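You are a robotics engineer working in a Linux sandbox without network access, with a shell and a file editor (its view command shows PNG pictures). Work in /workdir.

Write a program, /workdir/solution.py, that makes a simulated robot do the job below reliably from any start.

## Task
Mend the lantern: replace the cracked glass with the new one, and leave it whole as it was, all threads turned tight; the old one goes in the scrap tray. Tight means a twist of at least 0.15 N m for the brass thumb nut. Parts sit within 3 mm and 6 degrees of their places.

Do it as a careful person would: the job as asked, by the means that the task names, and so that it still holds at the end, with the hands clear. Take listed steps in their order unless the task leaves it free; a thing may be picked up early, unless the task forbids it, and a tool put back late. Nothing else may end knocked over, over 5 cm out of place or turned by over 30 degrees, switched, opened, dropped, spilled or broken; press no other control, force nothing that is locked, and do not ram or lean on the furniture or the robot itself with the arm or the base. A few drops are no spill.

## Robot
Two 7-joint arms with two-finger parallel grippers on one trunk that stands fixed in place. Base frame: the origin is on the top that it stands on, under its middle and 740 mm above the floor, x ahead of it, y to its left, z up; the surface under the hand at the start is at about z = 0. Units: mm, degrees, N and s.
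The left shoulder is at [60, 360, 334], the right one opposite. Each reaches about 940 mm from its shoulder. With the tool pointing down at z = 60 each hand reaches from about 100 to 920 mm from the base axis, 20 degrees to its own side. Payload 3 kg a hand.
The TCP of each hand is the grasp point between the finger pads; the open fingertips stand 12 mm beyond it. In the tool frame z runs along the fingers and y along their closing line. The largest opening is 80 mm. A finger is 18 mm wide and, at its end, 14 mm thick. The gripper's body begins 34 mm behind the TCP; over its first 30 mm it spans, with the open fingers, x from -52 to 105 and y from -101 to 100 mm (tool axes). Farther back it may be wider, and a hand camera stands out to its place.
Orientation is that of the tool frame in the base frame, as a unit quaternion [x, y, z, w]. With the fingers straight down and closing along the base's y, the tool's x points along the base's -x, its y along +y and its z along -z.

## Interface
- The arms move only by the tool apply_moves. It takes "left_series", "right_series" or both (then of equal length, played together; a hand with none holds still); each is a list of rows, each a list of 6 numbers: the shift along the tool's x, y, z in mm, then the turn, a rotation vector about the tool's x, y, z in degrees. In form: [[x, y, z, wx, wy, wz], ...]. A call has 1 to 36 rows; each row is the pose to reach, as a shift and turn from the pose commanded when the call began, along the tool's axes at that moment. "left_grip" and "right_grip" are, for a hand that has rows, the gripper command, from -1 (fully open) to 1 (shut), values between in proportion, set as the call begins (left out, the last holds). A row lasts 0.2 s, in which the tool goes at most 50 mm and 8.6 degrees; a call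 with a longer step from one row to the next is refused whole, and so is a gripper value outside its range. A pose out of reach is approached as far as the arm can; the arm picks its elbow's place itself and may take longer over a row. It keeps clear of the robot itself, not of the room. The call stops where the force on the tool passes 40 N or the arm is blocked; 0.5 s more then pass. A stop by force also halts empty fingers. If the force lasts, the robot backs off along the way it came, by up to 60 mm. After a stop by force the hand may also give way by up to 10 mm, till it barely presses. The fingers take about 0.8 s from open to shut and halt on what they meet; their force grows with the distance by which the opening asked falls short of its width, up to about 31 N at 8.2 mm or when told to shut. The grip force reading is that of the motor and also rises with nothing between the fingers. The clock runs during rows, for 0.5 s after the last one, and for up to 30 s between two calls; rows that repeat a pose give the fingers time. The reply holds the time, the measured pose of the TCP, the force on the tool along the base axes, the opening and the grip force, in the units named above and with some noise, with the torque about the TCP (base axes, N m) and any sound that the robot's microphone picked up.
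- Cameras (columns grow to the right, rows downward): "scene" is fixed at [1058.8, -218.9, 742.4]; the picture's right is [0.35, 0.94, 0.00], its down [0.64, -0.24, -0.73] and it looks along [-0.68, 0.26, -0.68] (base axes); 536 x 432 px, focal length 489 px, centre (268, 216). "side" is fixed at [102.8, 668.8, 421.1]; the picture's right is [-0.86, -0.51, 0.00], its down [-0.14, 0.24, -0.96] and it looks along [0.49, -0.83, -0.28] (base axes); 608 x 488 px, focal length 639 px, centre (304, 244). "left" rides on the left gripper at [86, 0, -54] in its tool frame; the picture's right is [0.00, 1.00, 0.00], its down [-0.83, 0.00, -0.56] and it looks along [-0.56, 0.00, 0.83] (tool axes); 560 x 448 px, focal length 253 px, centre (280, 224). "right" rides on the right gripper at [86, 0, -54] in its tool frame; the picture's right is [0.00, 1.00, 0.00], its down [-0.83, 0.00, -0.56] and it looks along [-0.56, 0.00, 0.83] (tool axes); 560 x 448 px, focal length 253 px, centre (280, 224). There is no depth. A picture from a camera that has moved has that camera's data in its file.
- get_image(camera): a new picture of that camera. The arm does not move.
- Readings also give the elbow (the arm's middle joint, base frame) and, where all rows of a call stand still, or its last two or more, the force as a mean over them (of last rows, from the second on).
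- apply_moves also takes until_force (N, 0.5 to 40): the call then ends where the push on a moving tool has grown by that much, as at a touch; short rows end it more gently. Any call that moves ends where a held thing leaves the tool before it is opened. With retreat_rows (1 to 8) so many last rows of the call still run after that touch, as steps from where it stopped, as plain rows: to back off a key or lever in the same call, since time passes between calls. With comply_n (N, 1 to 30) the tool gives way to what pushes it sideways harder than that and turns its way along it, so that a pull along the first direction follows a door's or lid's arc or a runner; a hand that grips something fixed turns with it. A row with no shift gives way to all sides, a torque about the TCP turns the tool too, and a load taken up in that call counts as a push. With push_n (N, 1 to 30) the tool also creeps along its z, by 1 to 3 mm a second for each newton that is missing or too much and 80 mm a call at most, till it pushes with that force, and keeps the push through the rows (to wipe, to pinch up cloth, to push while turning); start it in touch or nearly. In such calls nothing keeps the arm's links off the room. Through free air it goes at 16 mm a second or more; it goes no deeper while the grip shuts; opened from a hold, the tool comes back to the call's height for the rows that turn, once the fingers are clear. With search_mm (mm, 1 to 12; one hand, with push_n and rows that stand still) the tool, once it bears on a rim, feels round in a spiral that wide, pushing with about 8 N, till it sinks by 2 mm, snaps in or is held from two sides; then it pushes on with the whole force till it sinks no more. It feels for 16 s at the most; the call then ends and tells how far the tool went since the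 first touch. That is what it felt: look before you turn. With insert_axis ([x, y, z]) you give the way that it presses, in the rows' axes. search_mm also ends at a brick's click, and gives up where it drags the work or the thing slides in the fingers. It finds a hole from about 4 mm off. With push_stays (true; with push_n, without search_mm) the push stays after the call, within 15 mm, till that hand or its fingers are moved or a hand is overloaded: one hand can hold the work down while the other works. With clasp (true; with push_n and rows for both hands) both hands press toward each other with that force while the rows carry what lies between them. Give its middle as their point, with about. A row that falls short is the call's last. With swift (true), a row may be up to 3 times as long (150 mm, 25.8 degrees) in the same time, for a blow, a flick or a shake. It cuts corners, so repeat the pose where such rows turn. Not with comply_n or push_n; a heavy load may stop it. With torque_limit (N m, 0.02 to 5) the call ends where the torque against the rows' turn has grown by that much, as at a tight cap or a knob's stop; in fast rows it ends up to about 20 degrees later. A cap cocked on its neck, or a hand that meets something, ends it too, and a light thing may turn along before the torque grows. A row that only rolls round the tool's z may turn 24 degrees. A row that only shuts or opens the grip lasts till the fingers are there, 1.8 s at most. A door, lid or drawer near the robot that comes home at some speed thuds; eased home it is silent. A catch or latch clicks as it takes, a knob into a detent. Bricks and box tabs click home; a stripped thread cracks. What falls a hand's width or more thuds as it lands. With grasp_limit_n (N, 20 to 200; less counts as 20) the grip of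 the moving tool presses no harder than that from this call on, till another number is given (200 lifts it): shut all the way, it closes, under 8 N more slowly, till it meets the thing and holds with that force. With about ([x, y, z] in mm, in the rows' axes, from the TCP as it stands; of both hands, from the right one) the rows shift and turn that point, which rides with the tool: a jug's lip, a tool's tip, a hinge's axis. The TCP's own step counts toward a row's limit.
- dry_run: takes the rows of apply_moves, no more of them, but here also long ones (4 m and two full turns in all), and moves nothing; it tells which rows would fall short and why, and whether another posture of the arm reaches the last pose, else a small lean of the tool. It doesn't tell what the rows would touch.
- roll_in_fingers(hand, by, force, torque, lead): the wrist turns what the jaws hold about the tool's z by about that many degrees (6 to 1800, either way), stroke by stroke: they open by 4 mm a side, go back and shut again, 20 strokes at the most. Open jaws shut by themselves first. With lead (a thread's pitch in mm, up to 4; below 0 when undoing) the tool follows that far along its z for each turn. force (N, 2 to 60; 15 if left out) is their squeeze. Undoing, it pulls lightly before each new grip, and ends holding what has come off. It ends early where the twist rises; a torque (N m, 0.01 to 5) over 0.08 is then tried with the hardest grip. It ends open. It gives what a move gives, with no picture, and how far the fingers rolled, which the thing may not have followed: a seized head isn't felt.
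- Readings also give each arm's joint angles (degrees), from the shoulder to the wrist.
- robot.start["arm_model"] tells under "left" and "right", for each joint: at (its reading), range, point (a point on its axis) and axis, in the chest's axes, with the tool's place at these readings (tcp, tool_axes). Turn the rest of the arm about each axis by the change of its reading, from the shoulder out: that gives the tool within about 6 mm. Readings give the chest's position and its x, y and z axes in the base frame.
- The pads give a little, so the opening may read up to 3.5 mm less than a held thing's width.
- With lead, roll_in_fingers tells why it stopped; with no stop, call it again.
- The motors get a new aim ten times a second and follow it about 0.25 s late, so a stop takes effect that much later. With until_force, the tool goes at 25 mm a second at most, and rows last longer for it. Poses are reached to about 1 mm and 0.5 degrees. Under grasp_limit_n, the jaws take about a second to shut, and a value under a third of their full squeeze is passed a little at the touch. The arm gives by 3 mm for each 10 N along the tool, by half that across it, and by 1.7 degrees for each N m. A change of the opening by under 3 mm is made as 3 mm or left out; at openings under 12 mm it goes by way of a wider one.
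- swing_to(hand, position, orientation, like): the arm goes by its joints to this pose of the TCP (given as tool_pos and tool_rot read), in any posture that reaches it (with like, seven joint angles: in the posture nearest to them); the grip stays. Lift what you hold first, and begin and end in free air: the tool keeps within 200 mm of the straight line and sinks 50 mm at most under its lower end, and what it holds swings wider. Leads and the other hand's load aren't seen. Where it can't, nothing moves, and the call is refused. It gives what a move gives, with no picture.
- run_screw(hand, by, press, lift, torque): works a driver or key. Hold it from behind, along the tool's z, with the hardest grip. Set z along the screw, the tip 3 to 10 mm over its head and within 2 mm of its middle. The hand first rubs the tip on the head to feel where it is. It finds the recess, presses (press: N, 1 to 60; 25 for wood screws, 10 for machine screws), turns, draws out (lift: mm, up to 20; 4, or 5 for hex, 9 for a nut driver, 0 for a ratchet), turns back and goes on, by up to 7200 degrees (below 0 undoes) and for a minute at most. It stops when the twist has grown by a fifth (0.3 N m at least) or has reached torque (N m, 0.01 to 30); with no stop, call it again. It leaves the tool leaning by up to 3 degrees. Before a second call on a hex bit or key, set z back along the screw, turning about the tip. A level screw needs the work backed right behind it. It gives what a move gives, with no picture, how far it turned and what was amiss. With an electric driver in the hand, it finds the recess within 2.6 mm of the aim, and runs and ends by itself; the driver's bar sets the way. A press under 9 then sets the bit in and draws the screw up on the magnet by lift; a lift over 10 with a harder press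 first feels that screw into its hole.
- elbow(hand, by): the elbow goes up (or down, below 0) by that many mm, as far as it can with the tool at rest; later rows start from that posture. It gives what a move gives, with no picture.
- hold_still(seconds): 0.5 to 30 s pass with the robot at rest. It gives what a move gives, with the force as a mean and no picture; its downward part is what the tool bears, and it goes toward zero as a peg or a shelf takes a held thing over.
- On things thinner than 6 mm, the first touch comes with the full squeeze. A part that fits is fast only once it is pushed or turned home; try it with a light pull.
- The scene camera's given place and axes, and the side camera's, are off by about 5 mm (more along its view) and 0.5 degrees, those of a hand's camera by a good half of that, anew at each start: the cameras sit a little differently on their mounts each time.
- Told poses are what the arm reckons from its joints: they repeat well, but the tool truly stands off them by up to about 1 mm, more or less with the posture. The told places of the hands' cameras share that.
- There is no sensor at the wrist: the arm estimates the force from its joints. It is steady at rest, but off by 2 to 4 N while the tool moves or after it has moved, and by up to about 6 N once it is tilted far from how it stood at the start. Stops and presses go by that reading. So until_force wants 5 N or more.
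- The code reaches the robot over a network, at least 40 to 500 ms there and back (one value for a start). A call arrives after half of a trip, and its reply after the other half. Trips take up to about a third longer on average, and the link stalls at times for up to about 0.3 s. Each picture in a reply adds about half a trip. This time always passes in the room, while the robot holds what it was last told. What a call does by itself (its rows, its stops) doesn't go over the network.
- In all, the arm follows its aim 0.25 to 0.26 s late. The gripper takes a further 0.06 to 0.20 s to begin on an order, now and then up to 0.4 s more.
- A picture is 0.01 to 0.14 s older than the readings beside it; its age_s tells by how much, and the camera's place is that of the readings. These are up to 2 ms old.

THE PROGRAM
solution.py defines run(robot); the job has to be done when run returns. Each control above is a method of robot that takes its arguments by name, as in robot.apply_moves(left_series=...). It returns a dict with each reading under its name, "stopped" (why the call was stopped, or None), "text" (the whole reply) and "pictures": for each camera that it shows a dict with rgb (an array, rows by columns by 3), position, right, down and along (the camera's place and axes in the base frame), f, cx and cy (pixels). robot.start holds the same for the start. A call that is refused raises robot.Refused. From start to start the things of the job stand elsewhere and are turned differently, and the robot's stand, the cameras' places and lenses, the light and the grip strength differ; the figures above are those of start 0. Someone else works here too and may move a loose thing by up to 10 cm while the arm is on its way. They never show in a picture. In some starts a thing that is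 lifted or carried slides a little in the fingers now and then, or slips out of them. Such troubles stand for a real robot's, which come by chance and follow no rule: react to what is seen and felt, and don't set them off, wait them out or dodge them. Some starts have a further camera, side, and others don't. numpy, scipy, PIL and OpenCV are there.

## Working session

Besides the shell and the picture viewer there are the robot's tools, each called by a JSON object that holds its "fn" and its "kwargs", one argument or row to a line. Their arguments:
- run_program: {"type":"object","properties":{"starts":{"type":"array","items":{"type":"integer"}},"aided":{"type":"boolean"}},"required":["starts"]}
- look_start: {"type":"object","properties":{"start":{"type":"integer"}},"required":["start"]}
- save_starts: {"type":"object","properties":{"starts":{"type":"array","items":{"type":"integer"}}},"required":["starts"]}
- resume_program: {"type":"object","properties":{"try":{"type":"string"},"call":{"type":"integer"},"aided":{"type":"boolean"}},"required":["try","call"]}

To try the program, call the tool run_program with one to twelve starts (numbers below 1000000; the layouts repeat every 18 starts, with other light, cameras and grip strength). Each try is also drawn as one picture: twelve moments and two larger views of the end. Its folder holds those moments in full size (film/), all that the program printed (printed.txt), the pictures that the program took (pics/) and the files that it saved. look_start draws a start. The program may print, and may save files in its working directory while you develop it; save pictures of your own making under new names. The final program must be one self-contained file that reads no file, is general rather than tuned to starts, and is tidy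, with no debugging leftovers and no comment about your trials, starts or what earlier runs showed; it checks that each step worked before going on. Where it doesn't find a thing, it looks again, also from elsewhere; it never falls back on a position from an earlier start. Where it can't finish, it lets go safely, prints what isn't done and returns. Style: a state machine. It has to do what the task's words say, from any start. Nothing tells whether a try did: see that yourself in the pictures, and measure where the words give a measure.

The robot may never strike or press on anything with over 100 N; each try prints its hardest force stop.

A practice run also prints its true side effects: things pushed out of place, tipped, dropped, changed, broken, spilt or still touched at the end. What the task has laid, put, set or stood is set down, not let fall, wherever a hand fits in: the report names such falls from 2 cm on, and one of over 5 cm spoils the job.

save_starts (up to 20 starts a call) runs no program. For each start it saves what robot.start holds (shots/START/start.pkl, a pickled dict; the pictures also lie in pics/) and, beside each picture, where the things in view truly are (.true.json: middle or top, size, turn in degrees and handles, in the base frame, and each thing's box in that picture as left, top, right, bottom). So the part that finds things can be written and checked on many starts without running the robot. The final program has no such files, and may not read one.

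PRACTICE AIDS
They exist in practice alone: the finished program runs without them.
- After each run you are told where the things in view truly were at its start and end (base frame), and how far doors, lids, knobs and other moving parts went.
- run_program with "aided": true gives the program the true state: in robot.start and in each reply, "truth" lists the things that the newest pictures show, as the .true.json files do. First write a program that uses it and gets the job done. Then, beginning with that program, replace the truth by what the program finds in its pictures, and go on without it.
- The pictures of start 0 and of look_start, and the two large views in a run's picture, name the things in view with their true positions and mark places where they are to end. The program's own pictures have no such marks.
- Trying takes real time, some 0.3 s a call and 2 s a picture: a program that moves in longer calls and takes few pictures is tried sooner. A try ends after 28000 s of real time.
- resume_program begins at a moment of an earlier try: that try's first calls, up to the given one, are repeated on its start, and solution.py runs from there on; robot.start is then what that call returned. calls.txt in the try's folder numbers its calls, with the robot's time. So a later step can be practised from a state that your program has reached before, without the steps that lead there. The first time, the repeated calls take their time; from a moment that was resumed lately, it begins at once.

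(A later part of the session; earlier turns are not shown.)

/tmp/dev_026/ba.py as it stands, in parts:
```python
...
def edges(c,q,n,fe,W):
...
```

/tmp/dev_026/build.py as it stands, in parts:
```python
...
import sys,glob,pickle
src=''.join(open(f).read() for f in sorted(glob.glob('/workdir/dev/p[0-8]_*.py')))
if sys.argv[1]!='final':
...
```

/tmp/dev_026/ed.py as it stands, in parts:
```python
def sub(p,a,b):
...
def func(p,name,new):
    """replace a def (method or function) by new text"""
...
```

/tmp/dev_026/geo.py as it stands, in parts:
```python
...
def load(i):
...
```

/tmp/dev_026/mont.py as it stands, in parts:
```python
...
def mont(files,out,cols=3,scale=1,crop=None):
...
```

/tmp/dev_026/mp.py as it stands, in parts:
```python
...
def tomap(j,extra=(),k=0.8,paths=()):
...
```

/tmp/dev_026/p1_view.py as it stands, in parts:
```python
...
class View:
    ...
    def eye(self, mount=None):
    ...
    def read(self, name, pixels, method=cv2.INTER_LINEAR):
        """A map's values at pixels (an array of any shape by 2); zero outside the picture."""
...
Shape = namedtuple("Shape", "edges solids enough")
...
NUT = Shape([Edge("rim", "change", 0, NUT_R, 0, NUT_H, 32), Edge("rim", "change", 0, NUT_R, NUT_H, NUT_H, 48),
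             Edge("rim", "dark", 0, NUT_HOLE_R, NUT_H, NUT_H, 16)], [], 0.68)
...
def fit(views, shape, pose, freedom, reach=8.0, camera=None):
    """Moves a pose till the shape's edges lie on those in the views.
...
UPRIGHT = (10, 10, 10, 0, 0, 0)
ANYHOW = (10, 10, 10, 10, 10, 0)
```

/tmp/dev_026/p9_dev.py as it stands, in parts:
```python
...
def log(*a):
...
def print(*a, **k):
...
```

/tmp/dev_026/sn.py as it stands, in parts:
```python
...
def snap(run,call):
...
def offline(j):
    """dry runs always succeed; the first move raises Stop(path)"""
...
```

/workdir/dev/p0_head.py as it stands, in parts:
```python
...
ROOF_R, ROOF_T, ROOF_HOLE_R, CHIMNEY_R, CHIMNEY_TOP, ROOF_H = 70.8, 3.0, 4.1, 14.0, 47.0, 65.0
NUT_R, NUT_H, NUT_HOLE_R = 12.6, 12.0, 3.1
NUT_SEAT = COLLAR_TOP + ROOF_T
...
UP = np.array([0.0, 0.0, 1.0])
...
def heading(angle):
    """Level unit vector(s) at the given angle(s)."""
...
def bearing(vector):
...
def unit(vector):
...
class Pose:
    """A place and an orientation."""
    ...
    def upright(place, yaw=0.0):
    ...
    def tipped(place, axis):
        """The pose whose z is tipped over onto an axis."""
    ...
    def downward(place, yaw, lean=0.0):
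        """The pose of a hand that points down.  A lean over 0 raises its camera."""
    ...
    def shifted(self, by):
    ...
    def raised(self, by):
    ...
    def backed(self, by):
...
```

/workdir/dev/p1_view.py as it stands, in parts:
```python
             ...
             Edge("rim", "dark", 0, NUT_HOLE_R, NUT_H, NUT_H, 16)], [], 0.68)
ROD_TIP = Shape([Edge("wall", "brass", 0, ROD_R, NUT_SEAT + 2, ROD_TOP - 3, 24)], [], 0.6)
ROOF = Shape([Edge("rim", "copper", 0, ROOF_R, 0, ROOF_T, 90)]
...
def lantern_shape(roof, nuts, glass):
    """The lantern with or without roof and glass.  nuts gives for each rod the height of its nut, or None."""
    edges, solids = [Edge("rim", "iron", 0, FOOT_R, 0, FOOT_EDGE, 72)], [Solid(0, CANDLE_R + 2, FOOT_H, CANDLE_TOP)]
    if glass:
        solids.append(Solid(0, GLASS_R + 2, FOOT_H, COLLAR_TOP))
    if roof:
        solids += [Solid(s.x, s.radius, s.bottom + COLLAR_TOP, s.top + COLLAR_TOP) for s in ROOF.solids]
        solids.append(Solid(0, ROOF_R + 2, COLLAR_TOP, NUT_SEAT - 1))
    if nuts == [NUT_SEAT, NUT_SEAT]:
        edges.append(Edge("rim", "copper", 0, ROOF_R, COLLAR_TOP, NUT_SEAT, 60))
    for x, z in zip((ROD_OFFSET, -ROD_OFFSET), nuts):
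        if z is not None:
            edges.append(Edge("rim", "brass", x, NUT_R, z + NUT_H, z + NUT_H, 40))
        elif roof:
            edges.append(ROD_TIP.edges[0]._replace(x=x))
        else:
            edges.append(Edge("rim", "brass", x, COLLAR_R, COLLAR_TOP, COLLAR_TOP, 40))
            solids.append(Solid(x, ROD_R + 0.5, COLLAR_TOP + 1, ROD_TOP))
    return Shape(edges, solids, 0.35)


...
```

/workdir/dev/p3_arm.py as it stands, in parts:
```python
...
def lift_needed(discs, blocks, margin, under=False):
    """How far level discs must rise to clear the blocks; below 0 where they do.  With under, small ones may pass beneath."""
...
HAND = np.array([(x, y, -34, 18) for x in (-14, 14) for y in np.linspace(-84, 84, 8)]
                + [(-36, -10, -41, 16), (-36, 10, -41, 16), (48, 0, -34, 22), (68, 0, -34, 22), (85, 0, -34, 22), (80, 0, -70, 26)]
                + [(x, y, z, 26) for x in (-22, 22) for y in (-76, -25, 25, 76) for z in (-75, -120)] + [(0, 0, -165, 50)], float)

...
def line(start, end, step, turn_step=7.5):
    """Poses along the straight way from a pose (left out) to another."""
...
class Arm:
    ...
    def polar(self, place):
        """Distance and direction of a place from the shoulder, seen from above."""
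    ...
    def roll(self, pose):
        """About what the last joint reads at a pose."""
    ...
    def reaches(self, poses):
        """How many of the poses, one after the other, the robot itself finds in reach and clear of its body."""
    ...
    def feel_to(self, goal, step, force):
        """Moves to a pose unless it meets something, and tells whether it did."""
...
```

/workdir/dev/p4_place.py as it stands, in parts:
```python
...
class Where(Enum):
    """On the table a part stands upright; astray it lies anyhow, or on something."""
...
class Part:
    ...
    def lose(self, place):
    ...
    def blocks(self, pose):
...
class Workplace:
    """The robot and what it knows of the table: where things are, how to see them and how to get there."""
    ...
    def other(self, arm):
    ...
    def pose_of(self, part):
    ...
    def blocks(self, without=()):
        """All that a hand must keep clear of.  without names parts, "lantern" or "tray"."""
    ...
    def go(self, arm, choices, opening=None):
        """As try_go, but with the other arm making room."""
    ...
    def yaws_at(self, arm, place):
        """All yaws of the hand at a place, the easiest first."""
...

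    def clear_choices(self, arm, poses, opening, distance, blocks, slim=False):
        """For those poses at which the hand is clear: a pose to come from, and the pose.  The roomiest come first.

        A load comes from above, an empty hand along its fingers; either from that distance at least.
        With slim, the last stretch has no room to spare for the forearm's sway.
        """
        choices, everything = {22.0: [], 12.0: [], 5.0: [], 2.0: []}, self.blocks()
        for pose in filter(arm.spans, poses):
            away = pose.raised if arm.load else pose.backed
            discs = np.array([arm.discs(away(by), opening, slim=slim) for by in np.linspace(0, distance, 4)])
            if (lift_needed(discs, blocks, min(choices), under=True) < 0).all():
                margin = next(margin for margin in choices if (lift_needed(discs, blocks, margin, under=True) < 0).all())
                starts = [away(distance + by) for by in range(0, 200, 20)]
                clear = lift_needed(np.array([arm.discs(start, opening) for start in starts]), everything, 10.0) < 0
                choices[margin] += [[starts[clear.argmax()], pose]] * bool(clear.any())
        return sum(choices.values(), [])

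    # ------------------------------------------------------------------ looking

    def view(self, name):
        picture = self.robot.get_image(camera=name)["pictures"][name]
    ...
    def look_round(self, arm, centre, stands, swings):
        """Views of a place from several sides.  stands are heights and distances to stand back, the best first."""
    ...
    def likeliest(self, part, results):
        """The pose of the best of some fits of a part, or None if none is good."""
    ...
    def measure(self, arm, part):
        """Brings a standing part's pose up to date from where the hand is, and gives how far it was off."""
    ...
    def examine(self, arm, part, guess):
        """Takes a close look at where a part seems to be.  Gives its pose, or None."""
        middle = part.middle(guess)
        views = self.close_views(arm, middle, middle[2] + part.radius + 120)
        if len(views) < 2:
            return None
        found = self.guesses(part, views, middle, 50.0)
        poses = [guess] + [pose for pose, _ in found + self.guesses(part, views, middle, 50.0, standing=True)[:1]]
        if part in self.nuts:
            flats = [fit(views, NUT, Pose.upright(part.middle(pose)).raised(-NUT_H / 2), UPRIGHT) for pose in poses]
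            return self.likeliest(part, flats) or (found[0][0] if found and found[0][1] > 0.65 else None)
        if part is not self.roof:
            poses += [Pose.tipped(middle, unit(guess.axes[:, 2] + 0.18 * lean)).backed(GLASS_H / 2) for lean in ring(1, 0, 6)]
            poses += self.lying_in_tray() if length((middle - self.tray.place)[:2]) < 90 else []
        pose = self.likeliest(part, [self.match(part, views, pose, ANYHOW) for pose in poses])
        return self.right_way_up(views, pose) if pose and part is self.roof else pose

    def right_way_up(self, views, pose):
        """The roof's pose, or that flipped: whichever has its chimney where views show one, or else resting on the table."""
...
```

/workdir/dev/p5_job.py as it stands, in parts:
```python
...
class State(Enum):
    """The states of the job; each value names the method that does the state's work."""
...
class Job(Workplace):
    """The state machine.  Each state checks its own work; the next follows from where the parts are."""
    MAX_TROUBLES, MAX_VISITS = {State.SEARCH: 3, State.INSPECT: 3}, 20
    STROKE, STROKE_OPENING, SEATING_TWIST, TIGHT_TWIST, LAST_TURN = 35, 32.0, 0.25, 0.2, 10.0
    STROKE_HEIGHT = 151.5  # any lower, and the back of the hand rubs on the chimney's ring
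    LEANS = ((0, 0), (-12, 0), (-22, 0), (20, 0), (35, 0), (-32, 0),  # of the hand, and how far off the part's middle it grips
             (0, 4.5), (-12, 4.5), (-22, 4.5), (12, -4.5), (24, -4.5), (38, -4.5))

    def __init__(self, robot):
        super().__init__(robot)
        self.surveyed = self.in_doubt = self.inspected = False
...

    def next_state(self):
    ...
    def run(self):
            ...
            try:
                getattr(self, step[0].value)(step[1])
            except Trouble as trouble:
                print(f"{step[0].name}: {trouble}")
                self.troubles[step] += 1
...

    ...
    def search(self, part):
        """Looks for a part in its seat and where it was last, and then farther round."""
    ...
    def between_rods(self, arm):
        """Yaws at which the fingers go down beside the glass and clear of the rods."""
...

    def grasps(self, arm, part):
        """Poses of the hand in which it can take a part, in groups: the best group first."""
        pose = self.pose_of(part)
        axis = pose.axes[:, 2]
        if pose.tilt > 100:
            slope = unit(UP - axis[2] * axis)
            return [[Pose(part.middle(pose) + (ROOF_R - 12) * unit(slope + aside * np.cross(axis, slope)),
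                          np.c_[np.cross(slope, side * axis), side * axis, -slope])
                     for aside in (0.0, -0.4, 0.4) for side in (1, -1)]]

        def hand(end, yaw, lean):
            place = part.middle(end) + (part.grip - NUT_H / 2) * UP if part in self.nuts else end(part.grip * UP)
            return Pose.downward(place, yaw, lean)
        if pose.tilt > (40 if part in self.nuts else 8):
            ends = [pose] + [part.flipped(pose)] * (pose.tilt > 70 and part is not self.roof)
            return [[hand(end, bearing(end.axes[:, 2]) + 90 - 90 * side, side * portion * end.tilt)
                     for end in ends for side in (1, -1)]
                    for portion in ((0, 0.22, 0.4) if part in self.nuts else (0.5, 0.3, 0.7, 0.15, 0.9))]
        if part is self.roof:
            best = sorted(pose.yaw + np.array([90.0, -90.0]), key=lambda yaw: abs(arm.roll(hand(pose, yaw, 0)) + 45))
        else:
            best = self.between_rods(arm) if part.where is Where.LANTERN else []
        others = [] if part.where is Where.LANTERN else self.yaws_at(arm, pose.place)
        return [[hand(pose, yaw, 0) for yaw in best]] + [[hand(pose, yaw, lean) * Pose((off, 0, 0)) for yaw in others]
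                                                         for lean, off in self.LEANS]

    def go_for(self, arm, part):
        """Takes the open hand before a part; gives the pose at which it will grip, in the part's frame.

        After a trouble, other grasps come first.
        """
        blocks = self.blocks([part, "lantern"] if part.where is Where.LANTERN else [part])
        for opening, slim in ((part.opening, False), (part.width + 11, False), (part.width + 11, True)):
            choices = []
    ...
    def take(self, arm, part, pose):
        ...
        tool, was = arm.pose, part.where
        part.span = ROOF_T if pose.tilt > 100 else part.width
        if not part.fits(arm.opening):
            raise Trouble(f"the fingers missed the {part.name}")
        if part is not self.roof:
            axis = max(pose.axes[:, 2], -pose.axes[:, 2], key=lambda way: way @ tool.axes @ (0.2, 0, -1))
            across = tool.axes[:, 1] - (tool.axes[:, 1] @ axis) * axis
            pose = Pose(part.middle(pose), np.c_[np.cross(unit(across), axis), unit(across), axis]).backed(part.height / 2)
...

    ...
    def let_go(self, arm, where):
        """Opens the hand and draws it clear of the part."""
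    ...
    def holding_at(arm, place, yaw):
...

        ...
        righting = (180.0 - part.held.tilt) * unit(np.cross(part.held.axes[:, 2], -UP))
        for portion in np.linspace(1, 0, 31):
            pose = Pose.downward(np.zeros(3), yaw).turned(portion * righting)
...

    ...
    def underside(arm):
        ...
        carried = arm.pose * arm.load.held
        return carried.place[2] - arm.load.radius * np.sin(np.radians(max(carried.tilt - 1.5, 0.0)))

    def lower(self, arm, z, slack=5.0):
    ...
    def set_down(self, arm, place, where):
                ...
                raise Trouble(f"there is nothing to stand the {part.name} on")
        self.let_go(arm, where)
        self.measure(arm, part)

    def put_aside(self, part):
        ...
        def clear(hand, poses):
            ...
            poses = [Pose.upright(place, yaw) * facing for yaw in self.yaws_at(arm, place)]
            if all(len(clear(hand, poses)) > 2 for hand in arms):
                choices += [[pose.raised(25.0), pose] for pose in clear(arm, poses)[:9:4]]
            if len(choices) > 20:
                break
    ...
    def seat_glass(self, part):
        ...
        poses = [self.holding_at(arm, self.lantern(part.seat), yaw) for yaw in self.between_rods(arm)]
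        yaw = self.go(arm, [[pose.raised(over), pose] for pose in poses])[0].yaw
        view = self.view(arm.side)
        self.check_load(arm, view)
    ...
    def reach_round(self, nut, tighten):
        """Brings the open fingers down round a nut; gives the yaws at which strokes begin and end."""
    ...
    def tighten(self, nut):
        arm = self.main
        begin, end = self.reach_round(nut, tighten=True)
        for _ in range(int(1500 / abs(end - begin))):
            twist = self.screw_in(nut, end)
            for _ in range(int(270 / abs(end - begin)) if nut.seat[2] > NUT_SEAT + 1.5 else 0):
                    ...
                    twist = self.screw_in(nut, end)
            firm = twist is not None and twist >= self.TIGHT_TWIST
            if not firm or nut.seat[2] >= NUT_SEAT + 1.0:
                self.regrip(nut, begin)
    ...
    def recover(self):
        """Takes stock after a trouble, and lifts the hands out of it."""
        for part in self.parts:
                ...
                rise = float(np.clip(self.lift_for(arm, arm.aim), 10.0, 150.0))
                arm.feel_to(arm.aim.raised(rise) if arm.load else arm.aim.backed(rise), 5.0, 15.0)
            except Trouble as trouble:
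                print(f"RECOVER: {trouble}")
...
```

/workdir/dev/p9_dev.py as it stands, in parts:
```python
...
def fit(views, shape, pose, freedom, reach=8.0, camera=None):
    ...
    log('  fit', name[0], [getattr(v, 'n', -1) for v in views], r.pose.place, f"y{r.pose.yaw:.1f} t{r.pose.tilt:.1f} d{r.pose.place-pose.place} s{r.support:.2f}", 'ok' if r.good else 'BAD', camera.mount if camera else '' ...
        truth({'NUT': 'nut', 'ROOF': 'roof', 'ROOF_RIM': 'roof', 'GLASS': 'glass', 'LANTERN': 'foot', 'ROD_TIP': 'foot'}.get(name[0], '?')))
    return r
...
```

```bash
cd /workdir; cp -r dev /tmp/dev_028; cat > /tmp/e.py <<'E'
import sys; sys.path.insert(0,'/workdir/dev')
from ed import *
# A troubles reset
sub('5','''                getattr(self, step[0].value)(step[1])
''','''                getattr(self, step[0].value)(step[1])
                self.troubles[step] = 0
''')
# F
sub('1','return Shape(edges, solids, 0.35)','return Shape(edges, solids, 0.35 if roof else 0.27)')
# H shapes
sub('0','NUT_R, NUT_H, NUT_HOLE_R = 12.6, 12.0, 3.1','NUT_R, NUT_H, NUT_HOLE_R, COUNTERSINK_R = 12.6, 12.0, 3.1, 4.0')
sub('1','''ROD_TIP = Shape(''','''NUT_UNDERSIDE = NUT._replace(edges=NUT.edges[:2] + [NUT.edges[2]._replace(radius=COUNTERSINK_R)])
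ROD_TIP = Shape(''')
sub('3','''                + [(-36, -10, -41, 16), (-36, 10, -41, 16), (48, 0, -34, 22), (68, 0, -34, 22), (85, 0, -34, 22), (80, 0, -70, 26)]
''','''                + [(-36, -10, -41, 16), (-36, 10, -41, 16), (48, 0, -34, 22), (74, 0, -34, 22), (88, 0, -46, 22), (80, 0, -70, 26)]
''')
sub('4','''            flats = [fit(views, NUT, Pose.upright(part.middle(pose)).raised(-NUT_H / 2), UPRIGHT) for pose in poses]
            return self.likeliest(part, flats) or (found[0][0] if found and found[0][1] > 0.65 else None)
''','''            flats = [fit(views, face, Pose.upright(part.middle(pose)).raised(-NUT_H / 2), UPRIGHT)
                     for pose in poses for face in (NUT, NUT_UNDERSIDE)]
            pose = self.likeliest(part, flats) or (found[0][0] if found and found[0][1] > 0.65 else None)
            return pose and self.nut_way_up(arm, part, views, pose)
''')
sub('4','''        return self.right_way_up(views, pose) if pose and part is self.roof else pose

    def right_way_up(self''','''        return self.roof_way_up(views, pose) if pose and part is self.roof else pose

    def nut_way_up(self, arm, nut, views, pose):
        """A nut's pose, or that flipped: its underside is the face with the wider hole."""
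        middle, flipped, plain = nut.middle(pose), nut.flipped(pose), []
        if pose.tilt > 40:
            swing = bearing(pose.axes[:, 2]) - arm.polar(middle)[1]
            stands = [(middle[2] + rise, back) for rise, back in ((35, 0), (70, 20), (130, 70))]
            views = self.look_round(arm, middle, stands, (swing, swing + 180))
        for way in (pose, flipped):
            facing = [view for view in views if unit(view.eye().place - middle) @ way.axes[:, 2] > 0.45]
            plain.append(fit(facing, NUT, way, ANYHOW).support - fit(facing, NUT_UNDERSIDE, way, ANYHOW).support)
        return flipped if plain[1] > plain[0] else pose

    def roof_way_up(self''')
# D
func('4','clear_choices','''
    def clear_choices(self, arm, poses, opening, distance, blocks, slim=False):
        """For those poses at which the hand is clear: a pose to come from, and the pose.  The roomiest come first.

        A load comes from above, an empty hand along its fingers; either from that distance at least.
        With slim, the last stretch has no room to spare for the forearm's sway.
        """
        choices, everything = {22.0: [], 12.0: [], 5.0: [], 2.0: []}, self.blocks()
        for pose in filter(arm.spans, poses):
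            if lift_needed(arm.discs(pose, opening, slim=slim), blocks, min(choices), under=True) >= 0:
                continue
            way = [(pose.raised if arm.load else pose.backed)(by) for by in np.arange(0, distance + 200, 25.0)]
            discs = np.array([arm.discs(stop, opening, slim=slim) for stop in way])
            for start in range(int(np.ceil(distance / 25.0)), len(way)):
                if lift_needed(arm.discs(way[start], opening), everything, 10.0) < 0:
                    margins = [margin for margin in choices if (lift_needed(discs[:start], blocks, margin, under=True) < 0).all()]
                    choices[max(margins, default=2.0)] += [[way[start], pose]] * bool(margins)
                    break
        return sum(choices.values(), [])
''')
func('5','grasps','''
    def grasps(self, arm, part):
        """Poses of the hand in which it can take a part, in groups: the best group first."""
        pose = self.pose_of(part)
        axis, place = pose.axes[:, 2], pose(part.grip * UP)
        if part in self.nuts:
            place = part.middle(pose) + (part.grip - NUT_H / 2) * UP
            if 40 < pose.tilt < 140:
                return [[Pose.downward(place, bearing(axis) + end, lean)] for end, lean in self.ON_ITS_SIDE]
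            return self.all_round(arm, Pose(place), self.TO_FLIP * (pose.tilt > 90) + self.LEANS)
        if part.where is Where.LANTERN and part is not self.roof:
            return [[Pose.downward(place, yaw) for yaw in self.between_rods(arm)]]
        groups = []
        if 8 < pose.tilt < 100:
            ends = [pose] + [part.flipped(pose)] * (pose.tilt > 70 and part is not self.roof)
            groups += [[Pose.downward(end(part.grip * UP), bearing(end.axes[:, 2]) + 90 - 90 * side, side * portion * end.tilt)
                        for end in ends for side in (1, -1)] for portion in (0.5, 0.3, 0.7, 0.15, 0.9)]
        elif part is self.roof and pose.tilt < 100:
            across_holes = [Pose.downward(place, pose.yaw + side) for side in (90, -90)]
            groups += [sorted(across_holes, key=lambda hand: abs(arm.roll(hand) + 45))]
        if pose.tilt < 25 and part.where is not Where.LANTERN:
            groups += self.all_round(arm, Pose.tipped(place, axis), self.LEANS)
        if pose.tilt > 50 and part is self.roof:
            slope = unit(UP - axis[2] * axis)
            rim = [part.middle(pose) + (ROOF_R - 12) * unit(slope + aside * np.cross(axis, slope)) for aside in (0.0, -0.4, 0.4)]
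            groups += [[Pose(at, np.c_[np.cross(slope, side * axis), side * axis, -slope]) for at in rim for side in (1, -1)]]
        return groups

    def all_round(self, arm, frame, leans):
        """For each lean, the poses at all yaws of a hand that points down a frame's z."""
        return [[frame * Pose.downward(np.zeros(3), yaw, lean) * Pose((off, 0, 0)) for yaw in self.yaws_at(arm, frame.place)]
                for lean, off in leans]
''')
sub('5','''             (0, 4.5), (-12, 4.5), (-22, 4.5), (12, -4.5), (24, -4.5), (38, -4.5))
''','''             (0, 4.5), (-12, 4.5), (-22, 4.5), (12, -4.5), (24, -4.5), (38, -4.5))
    TO_FLIP = ((-24, 0),)  # from this lean, the hand can turn a nut far enough to stand it on its side
    ON_ITS_SIDE = ((180, 0), (0, 20), (180, -20), (0, 36), (180, 10), (0, 0))  # the hand's yaw from the nut's axis, and its lean
''')
sub('5','''        part.span = ROOF_T if pose.tilt > 100 else part.width
''','''        part.span = ROOF_T if abs(tool.axes[:, 1] @ pose.axes[:, 2]) > 0.8 else part.width
''')
sub('5','''            axis = max(pose.axes[:, 2], -pose.axes[:, 2], key=lambda way: way @ tool.axes @ (0.2, 0, -1))
''','''            axis = pose.axes[:, 2] * (1 if part in self.nuts else -np.sign(pose.axes[:, 2] @ tool.axes[:, 2]))
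''')
sub('5','np.linspace(1, 0, 31)','np.linspace(1, 0, 91)')
sub('5','''        return carried.place[2] - arm.load.radius * np.sin(np.radians(max(carried.tilt - 1.5, 0.0)))
''','''        sag = max(np.sin(np.radians(carried.tilt)) - 0.026, 0.0)
        return (carried(arm.load.discs[:, :3])[:, 2] - sag * arm.load.discs[:, 3]).min()
''')
sub('5','''        self.let_go(arm, where)
        self.measure(arm, part)
''','''        tipping = part in self.nuts and (arm.pose * part.held).tilt > 20
        self.let_go(arm, where)
        if tipping:
            part.lose(place)
        else:
            self.measure(arm, part)
''')
# B
sub('5','''            if all(len(clear(hand, poses)) > 2 for hand in arms):
                choices += [[pose.raised(25.0), pose] for pose in clear(arm, poses)[:9:4]]
''','''            upright = [Pose.downward(place + part.grip * UP, pose.yaw) for pose in poses]
            if all(len(clear(hand, upright)) > 2 for hand in arms):
                choices += [[pose.raised(25.0), pose, pose.backed(80)] for pose in clear(arm, poses)[:9:4]]
''')
# E
sub('5','''        yaw = self.go(arm, [[pose.raised(over), pose] for pose in poses])[0].yaw
''','''        yaw = self.go(arm, [[pose.raised(over), pose.raised(-spare)] for spare in (10, 0) for pose in poses])[0].yaw
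''')
# G
sub('5','''        begin, end = self.reach_round(nut, tighten=True)
''','''        begin, end = self.reach_round(nut, tighten=True)
        twists = [0.0]
''')
sub('5','''            firm = twist is not None and twist >= self.TIGHT_TWIST
''','''            twists.append(twist or 0.0)
            firm = twists[-1] >= self.TIGHT_TWIST or min(twists[-2:]) >= 0.75 * self.TIGHT_TWIST
''')
# C
sub('5','''                arm.feel_to(arm.aim.raised(rise) if arm.load else arm.aim.backed(rise), 5.0, 15.0)
''','''                goal, away = (arm.aim.raised if arm.load else arm.aim.backed)(rise), self.other(arm).polar(arm.aim.place)[1]
                goals = [goal.shifted(by * heading(away)) for by in (0, 40, 80)]
                arm.feel_to(next((goal for goal in goals if arm.reaches(line(arm.aim, goal, 200.0))), goal), 5.0, 15.0)
''')
sub('5','"""Takes stock after a trouble, and lifts the hands out of it."""','"""Takes stock after a trouble, and lifts the hands out of it: aslant, where the other arm is in the way."""')
E
python3 /tmp/e.py; cat dev/build.py; cat dev/x4.py; cat dev/mp.py | head -40
```

```text
"""build.py final | dev [stop=STATE] [resume=TRY:CALL] [exp=file]"""
import sys,glob,pickle
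src=''.join(open(f).read() for f in sorted(glob.glob('/workdir/dev/p[0-8]_*.py')))
if sys.argv[1]!='final':
    o=dict(a.split('=') for a in sys.argv[2:]); R=None
    if 'resume' in o:
        t,c=o['resume'].split(':'); R=(int(c),pickle.load(open(f'/workdir/runs/{t}/snaps.pkl','rb'))[int(c)])
    src+=open('/workdir/dev/p9_dev.py').read()+f"\nSTOP_AT={o.get('stop')!r}\nRESUME={R!r}\nDROP={o.get('drop',0)}\nMAXDROPS={o.get('maxdrops',2)}\nDROPWHAT={o.get('what','.')!r}\n"+(open(o['exp']).read() if 'exp' in o else '')
compile(src,'s','exec'); open('/workdir/solution.py','w').write(src); print(len(src.split('\n')),'lines')

def experiment(j):
    j.MAX_TROUBLES = 2
    j.run()
"""top-down map of a snapshot"""
from sn import *
def tomap(j,extra=(),k=0.8,paths=()):
    im=np.full((800,1100,3),255,'u1')
    P=lambda p:(int(550-p[1]*k*0.9),int(650-p[0]*k*0.9)); s=k*0.9
    pl=np.c_[np.argwhere(j.table.wood)*5+j.table.corner][::3]
    for p in pl: cv2.circle(im,P(p),2,(240,225,190),-1)
    for b in j.blocks():
        pts=[b.pose([sx*b.half_x,sy*b.half_y,0])+b.radius*heading(a+b.pose.yaw) for (sx,sy,a0) in ((1,1,0),(-1,1,90),(-1,-1,180),(1,-1,270)) for a in a0+np.arange(0,91,15)]
        cv2.polylines(im,[np.array([P(p) for p in pts])],True,(0,0,0),1)
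    for a in j.arms: cv2.circle(im,P(a.aim.place),5,(255,0,0),-1); cv2.line(im,P(a.shoulder),P(a.aim.place),(255,0,0),1); cv2.line(im,P(a.aim.place),P(a.aim([86,0,0])),(0,150,0),2)
    for p,c in extra: cv2.circle(im,P(p),2,c,-1)
    return im
```

```bash
cd /workdir; python3 dev/build.py dev; cat dev/cov2.py; for s in 145 146; do awk "/== 028_start$s/{f=1;print;next} /^==/{f=0} f" /tmp/s028.txt | cut -c1-160 | tail -4; done; cat > /tmp/a.py <<'E'
import sys,time; sys.path.insert(0,'/workdir/dev')
from mp import *
ims=[]
for run in ('028_start145','028_start146'):
    S=pickle.load(open(f'/workdir/runs/{run}/snaps.pkl','rb'))
    for c in sorted(S)[::-1]:
        j=snap(run,c)
        if j.roof.where is Where.ASTRAY: break
    print(run,c,j.roof.middle(j.roof.pose),j.roof.pose.tilt,bearing(j.roof.pose.axes[:,2]),j.lantern.place,j.lantern.yaw,j.leaflet.place,j.leaflet.yaw)
    offline(j); j.troubles.clear(); t=time.time()
    for a in j.arms: a.readings={a.side+'_grip_width':80}
    try: j.go_for(j.main,j.roof)
    except Stop as e: p=e.args[1][-1]; print('ok',p.place,p.yaw,180-p.tilt,time.time()-t)
    except Trouble as e: print(e,time.time()-t)
    ims.append(tomap(j,k=1.3)[:420,300:950])
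mont(ims,'/tmp/o.png',2)
E
python3 /tmp/a.py
```

```text
2155 lines
"""coverage of grasps for a nut that lies on the table near its carry route or its spot"""
from mp import *
import time
rng=np.random.default_rng(0)
def study(run,N=24):
    S=[(int(l[1:].split()[0]),l) for l in open(f'/workdir/runs/{run}/dev.txt') if 'STATE PICK_UP nut' in l]
    j=snap(run,S[0][0]); offline(j); j.making_room=lambda a,p:iter([0])
    nuts=[n for n in j.nuts if n.where is Where.TABLE]; nut=nuts[0]; homes=[n.pose.place.copy() for n in nuts]
    def test(place):
        nut.pose=Pose.upright(place)
        for arm in j.arms_for(place):
            try: j.go_for(arm,nut)
            except Stop as s: return True
            except Trouble: pass
        return False
    out=[]; res=[]
    for kind in 'rm':
        n=ok=0
        while n<N:
            h=homes[rng.integers(len(homes))]; rod=at_height(j.lantern(j.nuts[rng.integers(2)].seat),0)
            p=rod+(h-rod)*rng.random()+np.r_[rng.normal(0,20,2),0] if kind=='r' else h+rng.uniform(40,100)*heading(rng.uniform(0,360))
            if lift_needed(level_discs(p[None],NUT_R-1),j.blocks([nut]),0.0)[0]>0 or j.table.edge_distance(p[None])[0]<10: continue
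            r=test(p); n+=1; ok+=r; out.append((p,(0,160,0) if r else (0,0,255)))
        res.append(n-ok)
    nut.pose=Pose.upright(homes[0]); im=tomap(j,out)
    c=(int(550-j.lantern.place[1]*0.72),int(650-j.lantern.place[0]*0.72))
    print(run,'fails route/moved of',N,res,flush=True)
    return cv2.copyMakeBorder(im,300,300,300,300,0)[c[1]+300-230:c[1]+300+230,c[0]+300-230:c[0]+300+230]
if __name__=='__main__':
    ims=[study(r) for r in sys.argv[2:]]
    while len(ims)%3: ims.append(ims[0]*0)
    cv2.imwrite(sys.argv[1],np.vstack([np.hstack(ims[i:i+3]) for i in range(0,len(ims),3)]))
 !551 noted roof ASTRAY [ 394.3 -116.2 14.8] tilt 11 axis -125 tern roof [39 | pick:roof@551 
 !551 PICK_UP: right arm finds no way | search:roof@552 
 !570 noted roof ASTRAY [ 394.3 -116.1 15.2] tilt 11 axis -123 tern roof [39 | pick:roof@570 
 !571 Not done: roof is not in its place; nut is not tight; nut is not tight | [571 t841.9] P
 !609 noted roof ASTRAY [415.7 -58.6 65.1] tilt 70 axis -146 tern roof [391. | pick:roof@609 
 !609 PICK_UP: right arm finds no way | search:roof@610 
 !628 noted roof ASTRAY [415.6 -58.6 65.2] tilt 70 axis -146 tern roof [391. | pick:roof@628 
 !629 Not done: roof is not in its place; nut is not tight; nut is not tight | [629 t874.0] P
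028_start145 570 [ 394.3 -116.1   15.2] 11.276422610017738 -123.48134730872907 [458.3 -36.9   0. ] -222.6628120546561 [ 244.5 -165.5    0. ] -223.75000000000003
ok [ 390.6 -109.6  124.9] 71.43744723182073 9.566911001367714 0.5701932907104492
028_start146 628 [415.6 -58.6  65.2] 69.79920350870073 -146.16280837224656 [461.  -34.4   0. ] -225.72887196782222 [ 262.5 -125.5    0. ] -218.75000000000003
the right arm finds no way 0.09455013275146484
```

```bash
cd /workdir; cat > dev/x5.py <<'E'

def experiment(j):
    orig, way, st = Job.next_state, Workplace.nut_way_up, dict(n=0, lie=False)
    def ns(self):
        s, p = orig(self); nut = j.nuts[0]
        if s is State.UNSCREW and nut.where is Where.TABLE and st['n'] < 2:
            st['n'] += 1; st['lie'] = st['n'] == 1; log('PRINT LIE flat'); j.visits.clear()
            nut.pose, nut.where = nut.flipped(nut.pose), Where.ASTRAY
            return orig(self)
        return s, p
    def w(self, arm, nut, views, pose):
        p = way(self, arm, nut, views, pose)
        if st['lie'] and 40 < p.tilt < 140:
            st['lie'] = False; log('PRINT LIE side'); return nut.flipped(p)
        return p
    Job.next_state, Workplace.nut_way_up = ns, w
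    j.run()
E
python3 - <<'E'
import sys; sys.path.insert(0,'/workdir/dev')
from ed import *
sub('9',"{'NUT': 'nut', ","{'NUT': 'nut', 'NUT_UNDERSIDE': 'nut', ")
E
python3 dev/build.py dev exp=dev/x5.py stop=SCRAP
```

```text
2172 lines
```

{"fn": "run_program", "kwargs": {
  "starts": [0,1,2,3,4,5,6,7],
  "aided": true
}}

```text
start 0: the program ran to its end; ended at 775 s after 527 calls; force stops 0; side effects: lantern cracked is still touched; picture: runs/029_start0/film.png
truly, at the start (base frame, mm): glass middle [233.0, 79.0, 55.0], turned 7.0 degrees; lantern roof middle [389.0, -35.0, 161.0], turned 135.0 degrees; brass thumb nut middle [428.0, -74.0, 137.0], turned 135.0 degrees; brass thumb nut middle [350.0, 3.0, 137.0], turned 135.0 degrees; cracked glass middle [389.0, -35.0, 73.0], turned 135.0 degrees; lantern scrap top [620.0, -150.0, 4.0], turned 154.0 degrees; leaflet middle [225.0, -255.0, 133.0], turned 126.0 degrees; scrap tray middle [620.0, -150.0, 18.0], turned 154.0 degrees; lantern foot middle [389.0, -35.0, 71.0], turned 135.0 degrees
truly, at the end (base frame, mm): glass middle [233.0, 79.0, 55.0], turned 7.0 degrees; lantern roof middle [353.0, 132.0, 33.0], turned 149.0 degrees; brass thumb nut middle [474.0, -227.0, 6.0], turned 63.0 degrees; brass thumb nut middle [580.0, -303.0, 6.0], turned -54.0 degrees; cracked glass middle [390.0, -36.0, 142.0], turned 138.0 degrees; lantern scrap top [620.0, -150.0, 4.0], turned 154.0 degrees; lantern foot middle [390.0, -36.0, 71.0], turned 138.0 degrees; leaflet middle [225.0, -255.0, 133.0], turned 126.0 degrees; scrap tray middle [620.0, -150.0, 18.0], turned 154.0 degrees
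The lantern is mended, and the cracked glass is in the tray.

start 1: the program ran to its end; ended at 844 s after 524 calls; force stops 0; side effects: lantern cracked is still touched; picture: runs/029_start1/film.png
truly, at the start (base frame, mm): glass middle [400.0, 156.0, 55.0], turned -89.0 degrees; lantern roof middle [460.0, -35.0, 161.0], turned 135.0 degrees; brass thumb nut middle [499.0, -74.0, 137.0], turned 135.0 degrees; brass thumb nut middle [421.0, 4.0, 137.0], turned 135.0 degrees; cracked glass middle [460.0, -35.0, 73.0], turned 135.0 degrees; lantern scrap top [539.0, -205.0, 4.0], turned 38.0 degrees; scrap tray middle [539.0, -205.0, 18.0], turned 38.0 degrees
truly, at the end (base frame, mm): 
PUT_ASIDE: the nut left the fingers
The lantern is mended, and the cracked glass is in the tray.

start 2: the program ran to its end; ended at 279 s after 198 calls; force stops 0; side effects: none; picture: runs/029_start2/film.png
truly, at the start (base frame, mm): glass middle [354.0, 132.0, 55.0], turned 0.0 degrees; lantern roof middle [460.0, -35.0, 161.0], turned 135.0 degrees; brass thumb nut middle [498.0, -74.0, 137.0], turned 135.0 degrees; brass thumb nut middle [421.0, 3.0, 137.0], turned 135.0 degrees; cracked glass middle [460.0, -35.0, 73.0], turned 135.0 degrees; lantern scrap top [639.0, -162.0, 4.0], turned 156.0 degrees; scrap tray middle [639.0, -162.0, 18.0], turned 156.0 degrees; lantern foot middle [460.0, -35.0, 71.0], turned 135.0 degrees
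truly, at the end (base frame, mm): glass middle [354.0, 132.0, 55.0], turned 0.0 degrees; lantern roof middle [459.0, -34.0, 161.0], turned 135.0 degrees; brass thumb nut middle [498.0, -73.0, 137.0], turned 135.0 degrees; brass thumb nut middle [653.0, 27.0, 6.0], turned -160.0 degrees; cracked glass middle [460.0, -34.0, 73.0], turned 135.0 degrees; lantern scrap top [639.0, -162.0, 4.0], turned 156.0 degrees; scrap tray middle [639.0, -162.0, 18.0], turned 156.0 degrees; lantern foot middle [459.0, -34.0, 71.0], turned 135.0 degrees; leaflet middle [250.0, -149.0, 133.0], turned 143.0 degrees
PUT_ASIDE: the right arm finds no way
PUT_ASIDE: the right arm finds no way
PUT_ASIDE: the right arm finds no way
PUT_ASIDE: the right arm finds no way
PUT_ASIDE: the right arm finds no way
PUT_ASIDE: the right arm finds no way
PUT_ASIDE: the right arm finds no way
Not done: the cracked glass is not in its place; the new glass is not in its place; the nut is not tight; the nut is not tight.

start 3: the program ran to its end; ended at 1229 s after 1187 calls; force stops 0; side effects: lantern cracked is still touched; picture: runs/029_start3/film.png
truly, at the start (base frame, mm): glass middle [506.0, 138.0, 55.0], turned 4.0 degrees; lantern roof middle [495.0, -71.0, 161.0], turned 135.0 degrees; brass thumb nut middle [534.0, -110.0, 137.0], turned 135.0 degrees; brass thumb nut middle [456.0, -32.0, 137.0], turned 135.0 degrees; cracked glass middle [495.0, -71.0, 73.0], turned 135.0 degrees; lantern scrap top [712.0, -217.0, 4.0], turned 155.0 degrees; leaflet middle [279.0, -258.0, 133.0], turned 135.0 degrees; lantern foot middle [495.0, -71.0, 71.0], turned 135.0 degrees; scrap tray middle [712.0, -217.0, 18.0], turned 155.0 degrees
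truly, at the end (base frame, mm): glass middle [506.0, 138.0, 55.0], turned 4.0 degrees; lantern roof middle [324.0, 24.0, 33.0], turned 145.0 degrees; brass thumb nut middle [661.0, -24.0, 6.0], turned 75.0 degrees; brass thumb nut middle [372.0, 170.0, 6.0], turned 103.0 degrees; cracked glass middle [492.0, -73.0, 142.0], turned 134.0 degrees; lantern scrap top [712.0, -217.0, 4.0], turned 155.0 degrees; lantern foot middle [492.0, -72.0, 71.0], turned 134.0 degrees; leaflet middle [279.0, -258.0, 133.0], turned 135.0 degrees; scrap tray middle [712.0, -217.0, 18.0], turned 155.0 degrees
The lantern is mended, and the cracked glass is in the tray.

start 4: the program ran to its end; ended at 883 s after 622 calls; force stops 0; side effects: lantern cracked is still touched; picture: runs/029_start4/film.png
truly, at the start (base frame, mm): glass middle [306.0, 70.0, 55.0], turned 52.0 degrees; lantern roof middle [495.0, -71.0, 161.0], turned 135.0 degrees; brass thumb nut middle [534.0, -110.0, 137.0], turned 135.0 degrees; brass thumb nut middle [456.0, -32.0, 137.0], turned 135.0 degrees; cracked glass middle [495.0, -71.0, 73.0], turned 135.0 degrees; lantern scrap top [680.0, -188.0, 4.0], turned 132.0 degrees; leaflet middle [330.0, -237.0, 133.0], turned 128.0 degrees; scrap tray middle [680.0, -188.0, 18.0], turned 132.0 degrees; lantern foot middle [495.0, -71.0, 71.0], turned 135.0 degrees
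truly, at the end (base frame, mm): glass middle [306.0, 70.0, 55.0], turned 52.0 degrees; lantern roof middle [444.0, 106.0, 33.0], turned 141.0 degrees; brass thumb nut middle [337.0, 202.0, 6.0], turned 134.0 degrees; brass thumb nut middle [585.0, 100.0, 6.0], turned 148.0 degrees; cracked glass middle [492.0, -74.0, 142.0], turned 137.0 degrees; lantern scrap top [680.0, -188.0, 4.0], turned 132.0 degrees; lantern foot middle [492.0, -74.0, 71.0], turned 137.0 degrees; leaflet middle [330.0, -237.0, 133.0], turned 128.0 degrees; scrap tray middle [680.0, -188.0, 18.0], turned 132.0 degrees
The lantern is mended, and the cracked glass is in the tray.

start 5: the program ran to its end; ended at 1055 s after 948 calls; force stops 0; side effects: lantern cracked is still touched; picture: runs/029_start5/film.png
truly, at the start (base frame, mm): glass middle [314.0, 68.0, 55.0], turned 97.0 degrees; lantern roof middle [389.0, -35.0, 161.0], turned 135.0 degrees; brass thumb nut middle [428.0, -74.0, 137.0], turned 135.0 degrees; brass thumb nut middle [350.0, 3.0, 137.0], turned 135.0 degrees; cracked glass middle [389.0, -35.0, 73.0], turned 135.0 degrees; lantern scrap top [508.0, -179.0, 4.0], turned 110.0 degrees; scrap tray middle [508.0, -179.0, 18.0], turned 110.0 degrees; leaflet middle [193.0, -219.0, 133.0], turned 135.0 degrees; lantern foot middle [389.0, -35.0, 71.0], turned 135.0 degrees
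truly, at the end (base frame, mm): 
The lantern is mended, and the cracked glass is in the tray.

start 6: the program ran to its end; ended at 950 s after 1360 calls; force stops 0; side effects: lantern cracked is still touched; picture: runs/029_start6/film.png
truly, at the start (base frame, mm): glass middle [328.0, 70.0, 55.0], turned 119.0 degrees; lantern roof middle [460.0, -35.0, 161.0], turned 135.0 degrees; brass thumb nut middle [498.0, -74.0, 137.0], turned 135.0 degrees; brass thumb nut middle [421.0, 3.0, 137.0], turned 135.0 degrees; cracked glass middle [460.0, -35.0, 73.0], turned 135.0 degrees; lantern scrap top [641.0, -92.0, 4.0], turned 140.0 degrees; leaflet middle [344.0, -286.0, 133.0], turned 150.0 degrees; scrap tray middle [641.0, -92.0, 18.0], turned 140.0 degrees; lantern foot middle [460.0, -35.0, 71.0], turned 135.0 degrees
truly, at the end (base frame, mm): 
SEARCH: the right arm did not get there: out of reach
PUT_ASIDE: the nut left the fingers
The lantern is mended, and the cracked glass is in the tray.

start 7: the program ran to its end; ended at 382 s after 460 calls; force stops 0; side effects: none; picture: runs/029_start7/film.png
truly, at the start (base frame, mm): glass middle [23.0, 198.0, 55.0], turned -44.0 degrees; lantern roof middle [247.0, 318.0, 161.0], turned -135.0 degrees; brass thumb nut middle [286.0, 357.0, 137.0], turned -135.0 degrees; brass thumb nut middle [209.0, 279.0, 137.0], turned -135.0 degrees; cracked glass middle [247.0, 318.0, 73.0], turned -135.0 degrees; lantern scrap top [337.0, 510.0, 4.0], turned -150.0 degrees; leaflet middle [470.0, 137.0, 133.0], turned -149.0 degrees; scrap tray middle [337.0, 510.0, 18.0], turned -150.0 degrees; lantern foot middle [247.0, 318.0, 71.0], turned -135.0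 degrees
truly, at the end (base frame, mm): glass middle [23.0, 198.0, 55.0], turned -44.0 degrees; lantern roof middle [250.0, 319.0, 161.0], turned -134.0 degrees; brass thumb nut middle [200.0, -42.0, 6.0], turned -63.0 degrees; brass thumb nut middle [212.0, 279.0, 137.0], turned -134.0 degrees; cracked glass middle [250.0, 319.0, 73.0], turned -134.0 degrees; lantern scrap top [337.0, 510.0, 4.0], turned -150.0 degrees; lantern foot middle [250.0, 319.0, 71.0], turned -134.0 degrees; leaflet middle [470.0, 137.0, 133.0], turned -149.0 degrees; scrap tray middle [337.0, 510.0, 18.0], turned -150.0 degrees
PICK_UP: the right arm finds no way
PICK_UP: the right arm finds no way
UNSCREW: the right arm did not get there: out of reach
UNSCREW: the right arm did not get there: out of reach
UNSCREW: the right arm did not get there: out of reach
UNSCREW: the right arm did not get there: out of reach
UNSCREW: the right arm did not get there: out of reach
UNSCREW: the right arm did not get there: out of reach
UNSCREW: the right arm did not get there: out of reach
Not done: the cracked glass is not in its place; the new glass is not in its place; the nut is not tight; the nut is not tight.
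```

```bash
cd /workdir; cat > dev/nn.py <<'E'
import re,sys,glob
for d in sorted(glob.glob(f'/workdir/runs/{sys.argv[1]}*'),key=lambda d:int(d.split('start')[-1])):
    L=open(d+'/dev.txt').read().split('\n'); print('==',d[-12:])
    for i,l in enumerate(L):
        if 'PRINT' not in l: continue
        m=re.search(r'^\[(\d+).*noted nut (\w+) \[(.*?)\] tilt (\d+) axis (\S+)(.*)',l)
        if m:
            F=[x for x in L[i-5:i] if ' fit NUT' in x][-4:]; c=[float(x) for x in m[3].split()]
            T=[t for t in re.findall(r'\[([-\d., ]+)\] y\S+ t(\d+)',m[6]) if abs(float(t[0].split(',')[0])-c[0])+abs(float(t[0].split(',')[1])-c[1])<25]
            print(' ',m[1],m[2],c,'tilt',m[4],'ax',m[5],'true',T and T[0][1],[re.search(r'\[([\d, ]*)\] \[',x)[1].count(',')+bool(re.search(r'\[([\d, ]*)\] \[',x)[1]) for x in F[::2]],[re.search(r' s([\d.]+)',x)[1] for x in F])
        else: print(' ',l[:110].replace('PRINT',''))
E
python3 dev/nn.py 029
```

```text
== s/029_start0
  [194 t266.4]  LIE flat
  [238 t340.9]  LIE side
  238 ASTRAY [511.3, 96.2, 13.7] tilt 87 ax -80 true 90 [1, 1] ['0.56', '0.62', '0.85', '0.75']
  276 TABLE [514.2, 102.0, 6.0] tilt 0 ax 0 true 180 [3, 0] ['0.93', '0.83', '0.00', '0.00']
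  [276 t398.9]  LIE flat
  318 ASTRAY [505.6, 94.7, 12.7] tilt 91 ax 163 true 90 [1, 1] ['0.88', '0.56', '0.90', '0.50']
  357 TABLE [580.3, -303.0, 6.0] tilt 0 ax 0 true 0 [3, 0] ['0.95', '0.17', '0.00', '0.00']
  [527 t774.8]  The lantern is mended, and the cracked glass is in the tray.
== s/029_start1
  [177 t265.7]  LIE flat
  [222 t352.9]  LIE side
  222 ASTRAY [674.5, -10.7, 12.7] tilt 91 ax 129 true 90 [1, 1] ['0.91', '0.31', '0.69', '0.38']
  258 TABLE [681.1, -8.2, 6.0] tilt 0 ax 0 true 180 [3, 0] ['0.89', '0.81', '0.00', '0.00']
  [258 t417.8]  LIE flat
  300 ASTRAY [680.7, -6.2, 13.0] tilt 95 ax 130 true 90 [1, 1] ['0.69', '0.44', '0.94', '0.31']
  338 TABLE [679.4, -10.6, 6.0] tilt 0 ax 0 true 0 [3, 0] ['0.91', '0.02', '0.00', '0.00']
  [467 t752.3]  PUT_ASIDE: the nut left the fingers
  488 TABLE [655.7, 4.3, 6.0] tilt 0 ax 0 true [] [3, 0] ['0.91', '0.85', '0.00', '0.00']
  [524 t843.8]  The lantern is mended, and the cracked glass is in the tray.
== s/029_start2
  [165 t221.2]  LIE flat
  [177 t239.2]  PUT_ASIDE: the right arm finds no way
  [179 t242.7]  PUT_ASIDE: the right arm finds no way
  [181 t245.7]  PUT_ASIDE: the right arm finds no way
  [183 t248.7]  PUT_ASIDE: the right arm finds no way
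  [185 t251.5]  PUT_ASIDE: the right arm finds no way
  [187 t254.3]  PUT_ASIDE: the right arm finds no way
  [189 t256.9]  PUT_ASIDE: the right arm finds no way
  [198 t279.0]  Not done: the cracked glass is not in its place; the new glass is not in its place; the nut
== s/029_start3
  [162 t237.6]  LIE flat
  [639 t420.2]  LIE side
  639 ASTRAY [373.6, 170.7, 12.8] tilt 91 ax -47 true 90 [1, 1] ['1.00', '0.56', '0.50', '0.62']
  677 ASTRAY [373.7, 172.4, 5.7] tilt 180 ax -90 true 180 [3, 0] ['0.77', '0.93', '0.00', '0.00']
  716 ASTRAY [393.4, 158.1, 5.4] tilt 180 ax -90 true 180 [3, 0] ['0.65', '0.93', '0.00', '0.00']
  756 ASTRAY [374.1, 170.2, 13.1] tilt 96 ax -24 true 90 [1, 1] ['0.44', '0.62', '0.97', '0.56']
  810 TABLE [372.8, 170.3, 6.0] tilt 0 ax 0 true 0 [3, 0] ['0.94', '0.23', '0.00', '0.00']
  [810 t696.2]  LIE flat
  871 ASTRAY [374.5, 169.9, 13.1] tilt 86 ax -27 true 90 [1, 1] ['0.81', '0.44', '0.99', '0.62']
  922 ASTRAY [365.9, 164.0, 5.9] tilt 180 ax -90 true 180 [3, 0] ['0.77', '0.92', '0.00', '0.00']
  983 ASTRAY [373.4, 167.5, 13.6] tilt 85 ax -21 true 90 [1, 1] ['0.96', '0.62', '0.56', '0.62']
  1019 TABLE [371.7, 169.9, 6.0] tilt 0 ax 0 true 0 [3, 0] ['0.93', '0.29', '0.00', '0.00']
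  [1187 t1228.7]  The lantern is mended, and the cracked glass is in the tray.
== s/029_start4
  [162 t221.6]  LIE flat
  [223 t306.0]  LIE side
  223 ASTRAY [335.0, 204.3, 13.1] tilt 88 ax -178 true 90 [1, 1] ['0.56', '0.69', '1.00', '0.44']
  277 ASTRAY [336.9, 203.9, 5.4] tilt 180 ax -90 true 180 [3, 0] ['0.90', '0.92', '0.00', '0.00']
  326 ASTRAY [589.0, 97.3, 13.0] tilt 94 ax -59 true 90 [1, 1] ['0.62', '0.56', '0.97', '0.31']
  365 TABLE [585.1, 98.9, 6.0] tilt 0 ax 0 true 0 [3, 0] ['0.93', '0.08', '0.00', '0.00']
  [365 t506.7]  LIE flat
  413 ASTRAY [333.7, 203.3, 12.6] tilt 90 ax 2 true 90 [1, 1] ['1.00', '0.38', '0.62', '0.62']
  452 TABLE [585.7, 99.3, 6.0] tilt 0 ax 0 true 0 [3, 0] ['0.93', '0.15', '0.00', '0.00']
  [622 t882.7]  The lantern is mended, and the cracked glass is in the tray.
== s/029_start5
  [191 t307.9]  LIE flat
  [659 t548.6]  LIE side
  659 ASTRAY [386.8, 178.9, 12.9] tilt 87 ax 122 true 90 [1, 1] ['0.38', '0.44', '0.75', '0.56']
  697 TABLE [392.6, 182.2, 6.0] tilt 0 ax 0 true 0 [3, 0] ['0.92', '0.06', '0.00', '0.00']
  [697 t621.3]  LIE flat
  739 ASTRAY [389.2, 180.5, 13.0] tilt 95 ax -56 true 90 [1, 1] ['0.44', '0.50', '0.88', '0.50']
  776 TABLE [389.5, 181.4, 6.0] tilt 0 ax 0 true [] [3, 0] ['0.92', '0.83', '0.00', '0.00']
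  [948 t1054.8]  The lantern is mended, and the cracked glass is in the tray.
== s/029_start6
  [174 t254.6]  LIE flat
  [794 t486.3]  LIE side
  794 ASTRAY [353.5, 279.2, 12.7] tilt 89 ax 7 true 90 [1, 1] ['0.69', '0.56', '0.97', '0.56']
  [1096 t605.7]  SEARCH: the right arm did not get there: out of reach
  1125 TABLE [348.6, 279.0, 6.0] tilt 0 ax 0 true 180 [3, 0] ['0.92', '0.92', '0.00', '0.00']
  [1125 t634.7]  LIE flat
  [1171 t666.5]  PUT_ASIDE: the nut left the fingers
  1192 TABLE [401.8, 251.1, 6.0] tilt 0 ax 0 true [] [3, 0] ['0.91', '0.85', '0.00', '0.00']
  [1360 t949.2]  The lantern is mended, and the cracked glass is in the tray.
== s/029_start7
  [238 t247.8]  LIE flat
  [240 t252.2]  PICK_UP: the right arm finds no way
  261 TABLE [199.6, -41.8, 6.0] tilt 0 ax 0 true 0 [3, 0] ['0.88', '0.02', '0.00', '0.00']
  [261 t281.6]  LIE flat
  [261 t281.6]  PICK_UP: the right arm finds no way
  281 TABLE [199.6, -41.8, 6.0] tilt 0 ax 0 true 0 [3, 0] ['0.88', '0.04', '0.00', '0.00']
  [407 t329.5]  UNSCREW: the right arm did not get there: out of reach
  [415 t336.8]  UNSCREW: the right arm did not get there: out of reach
  [423 t344.1]  UNSCREW: the right arm did not get there: out of reach
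  [431 t351.5]  UNSCREW: the right arm did not get there: out of reach
  [439 t358.8]  UNSCREW: the right arm did not get there: out of reach
  [447 t366.1]  UNSCREW: the right arm did not get there: out of reach
  [455 t373.4]  UNSCREW: the right arm did not get there: out of reach
  [460 t381.5]  Not done: the cracked glass is not in its place; the new glass is not in its place; the nut
```

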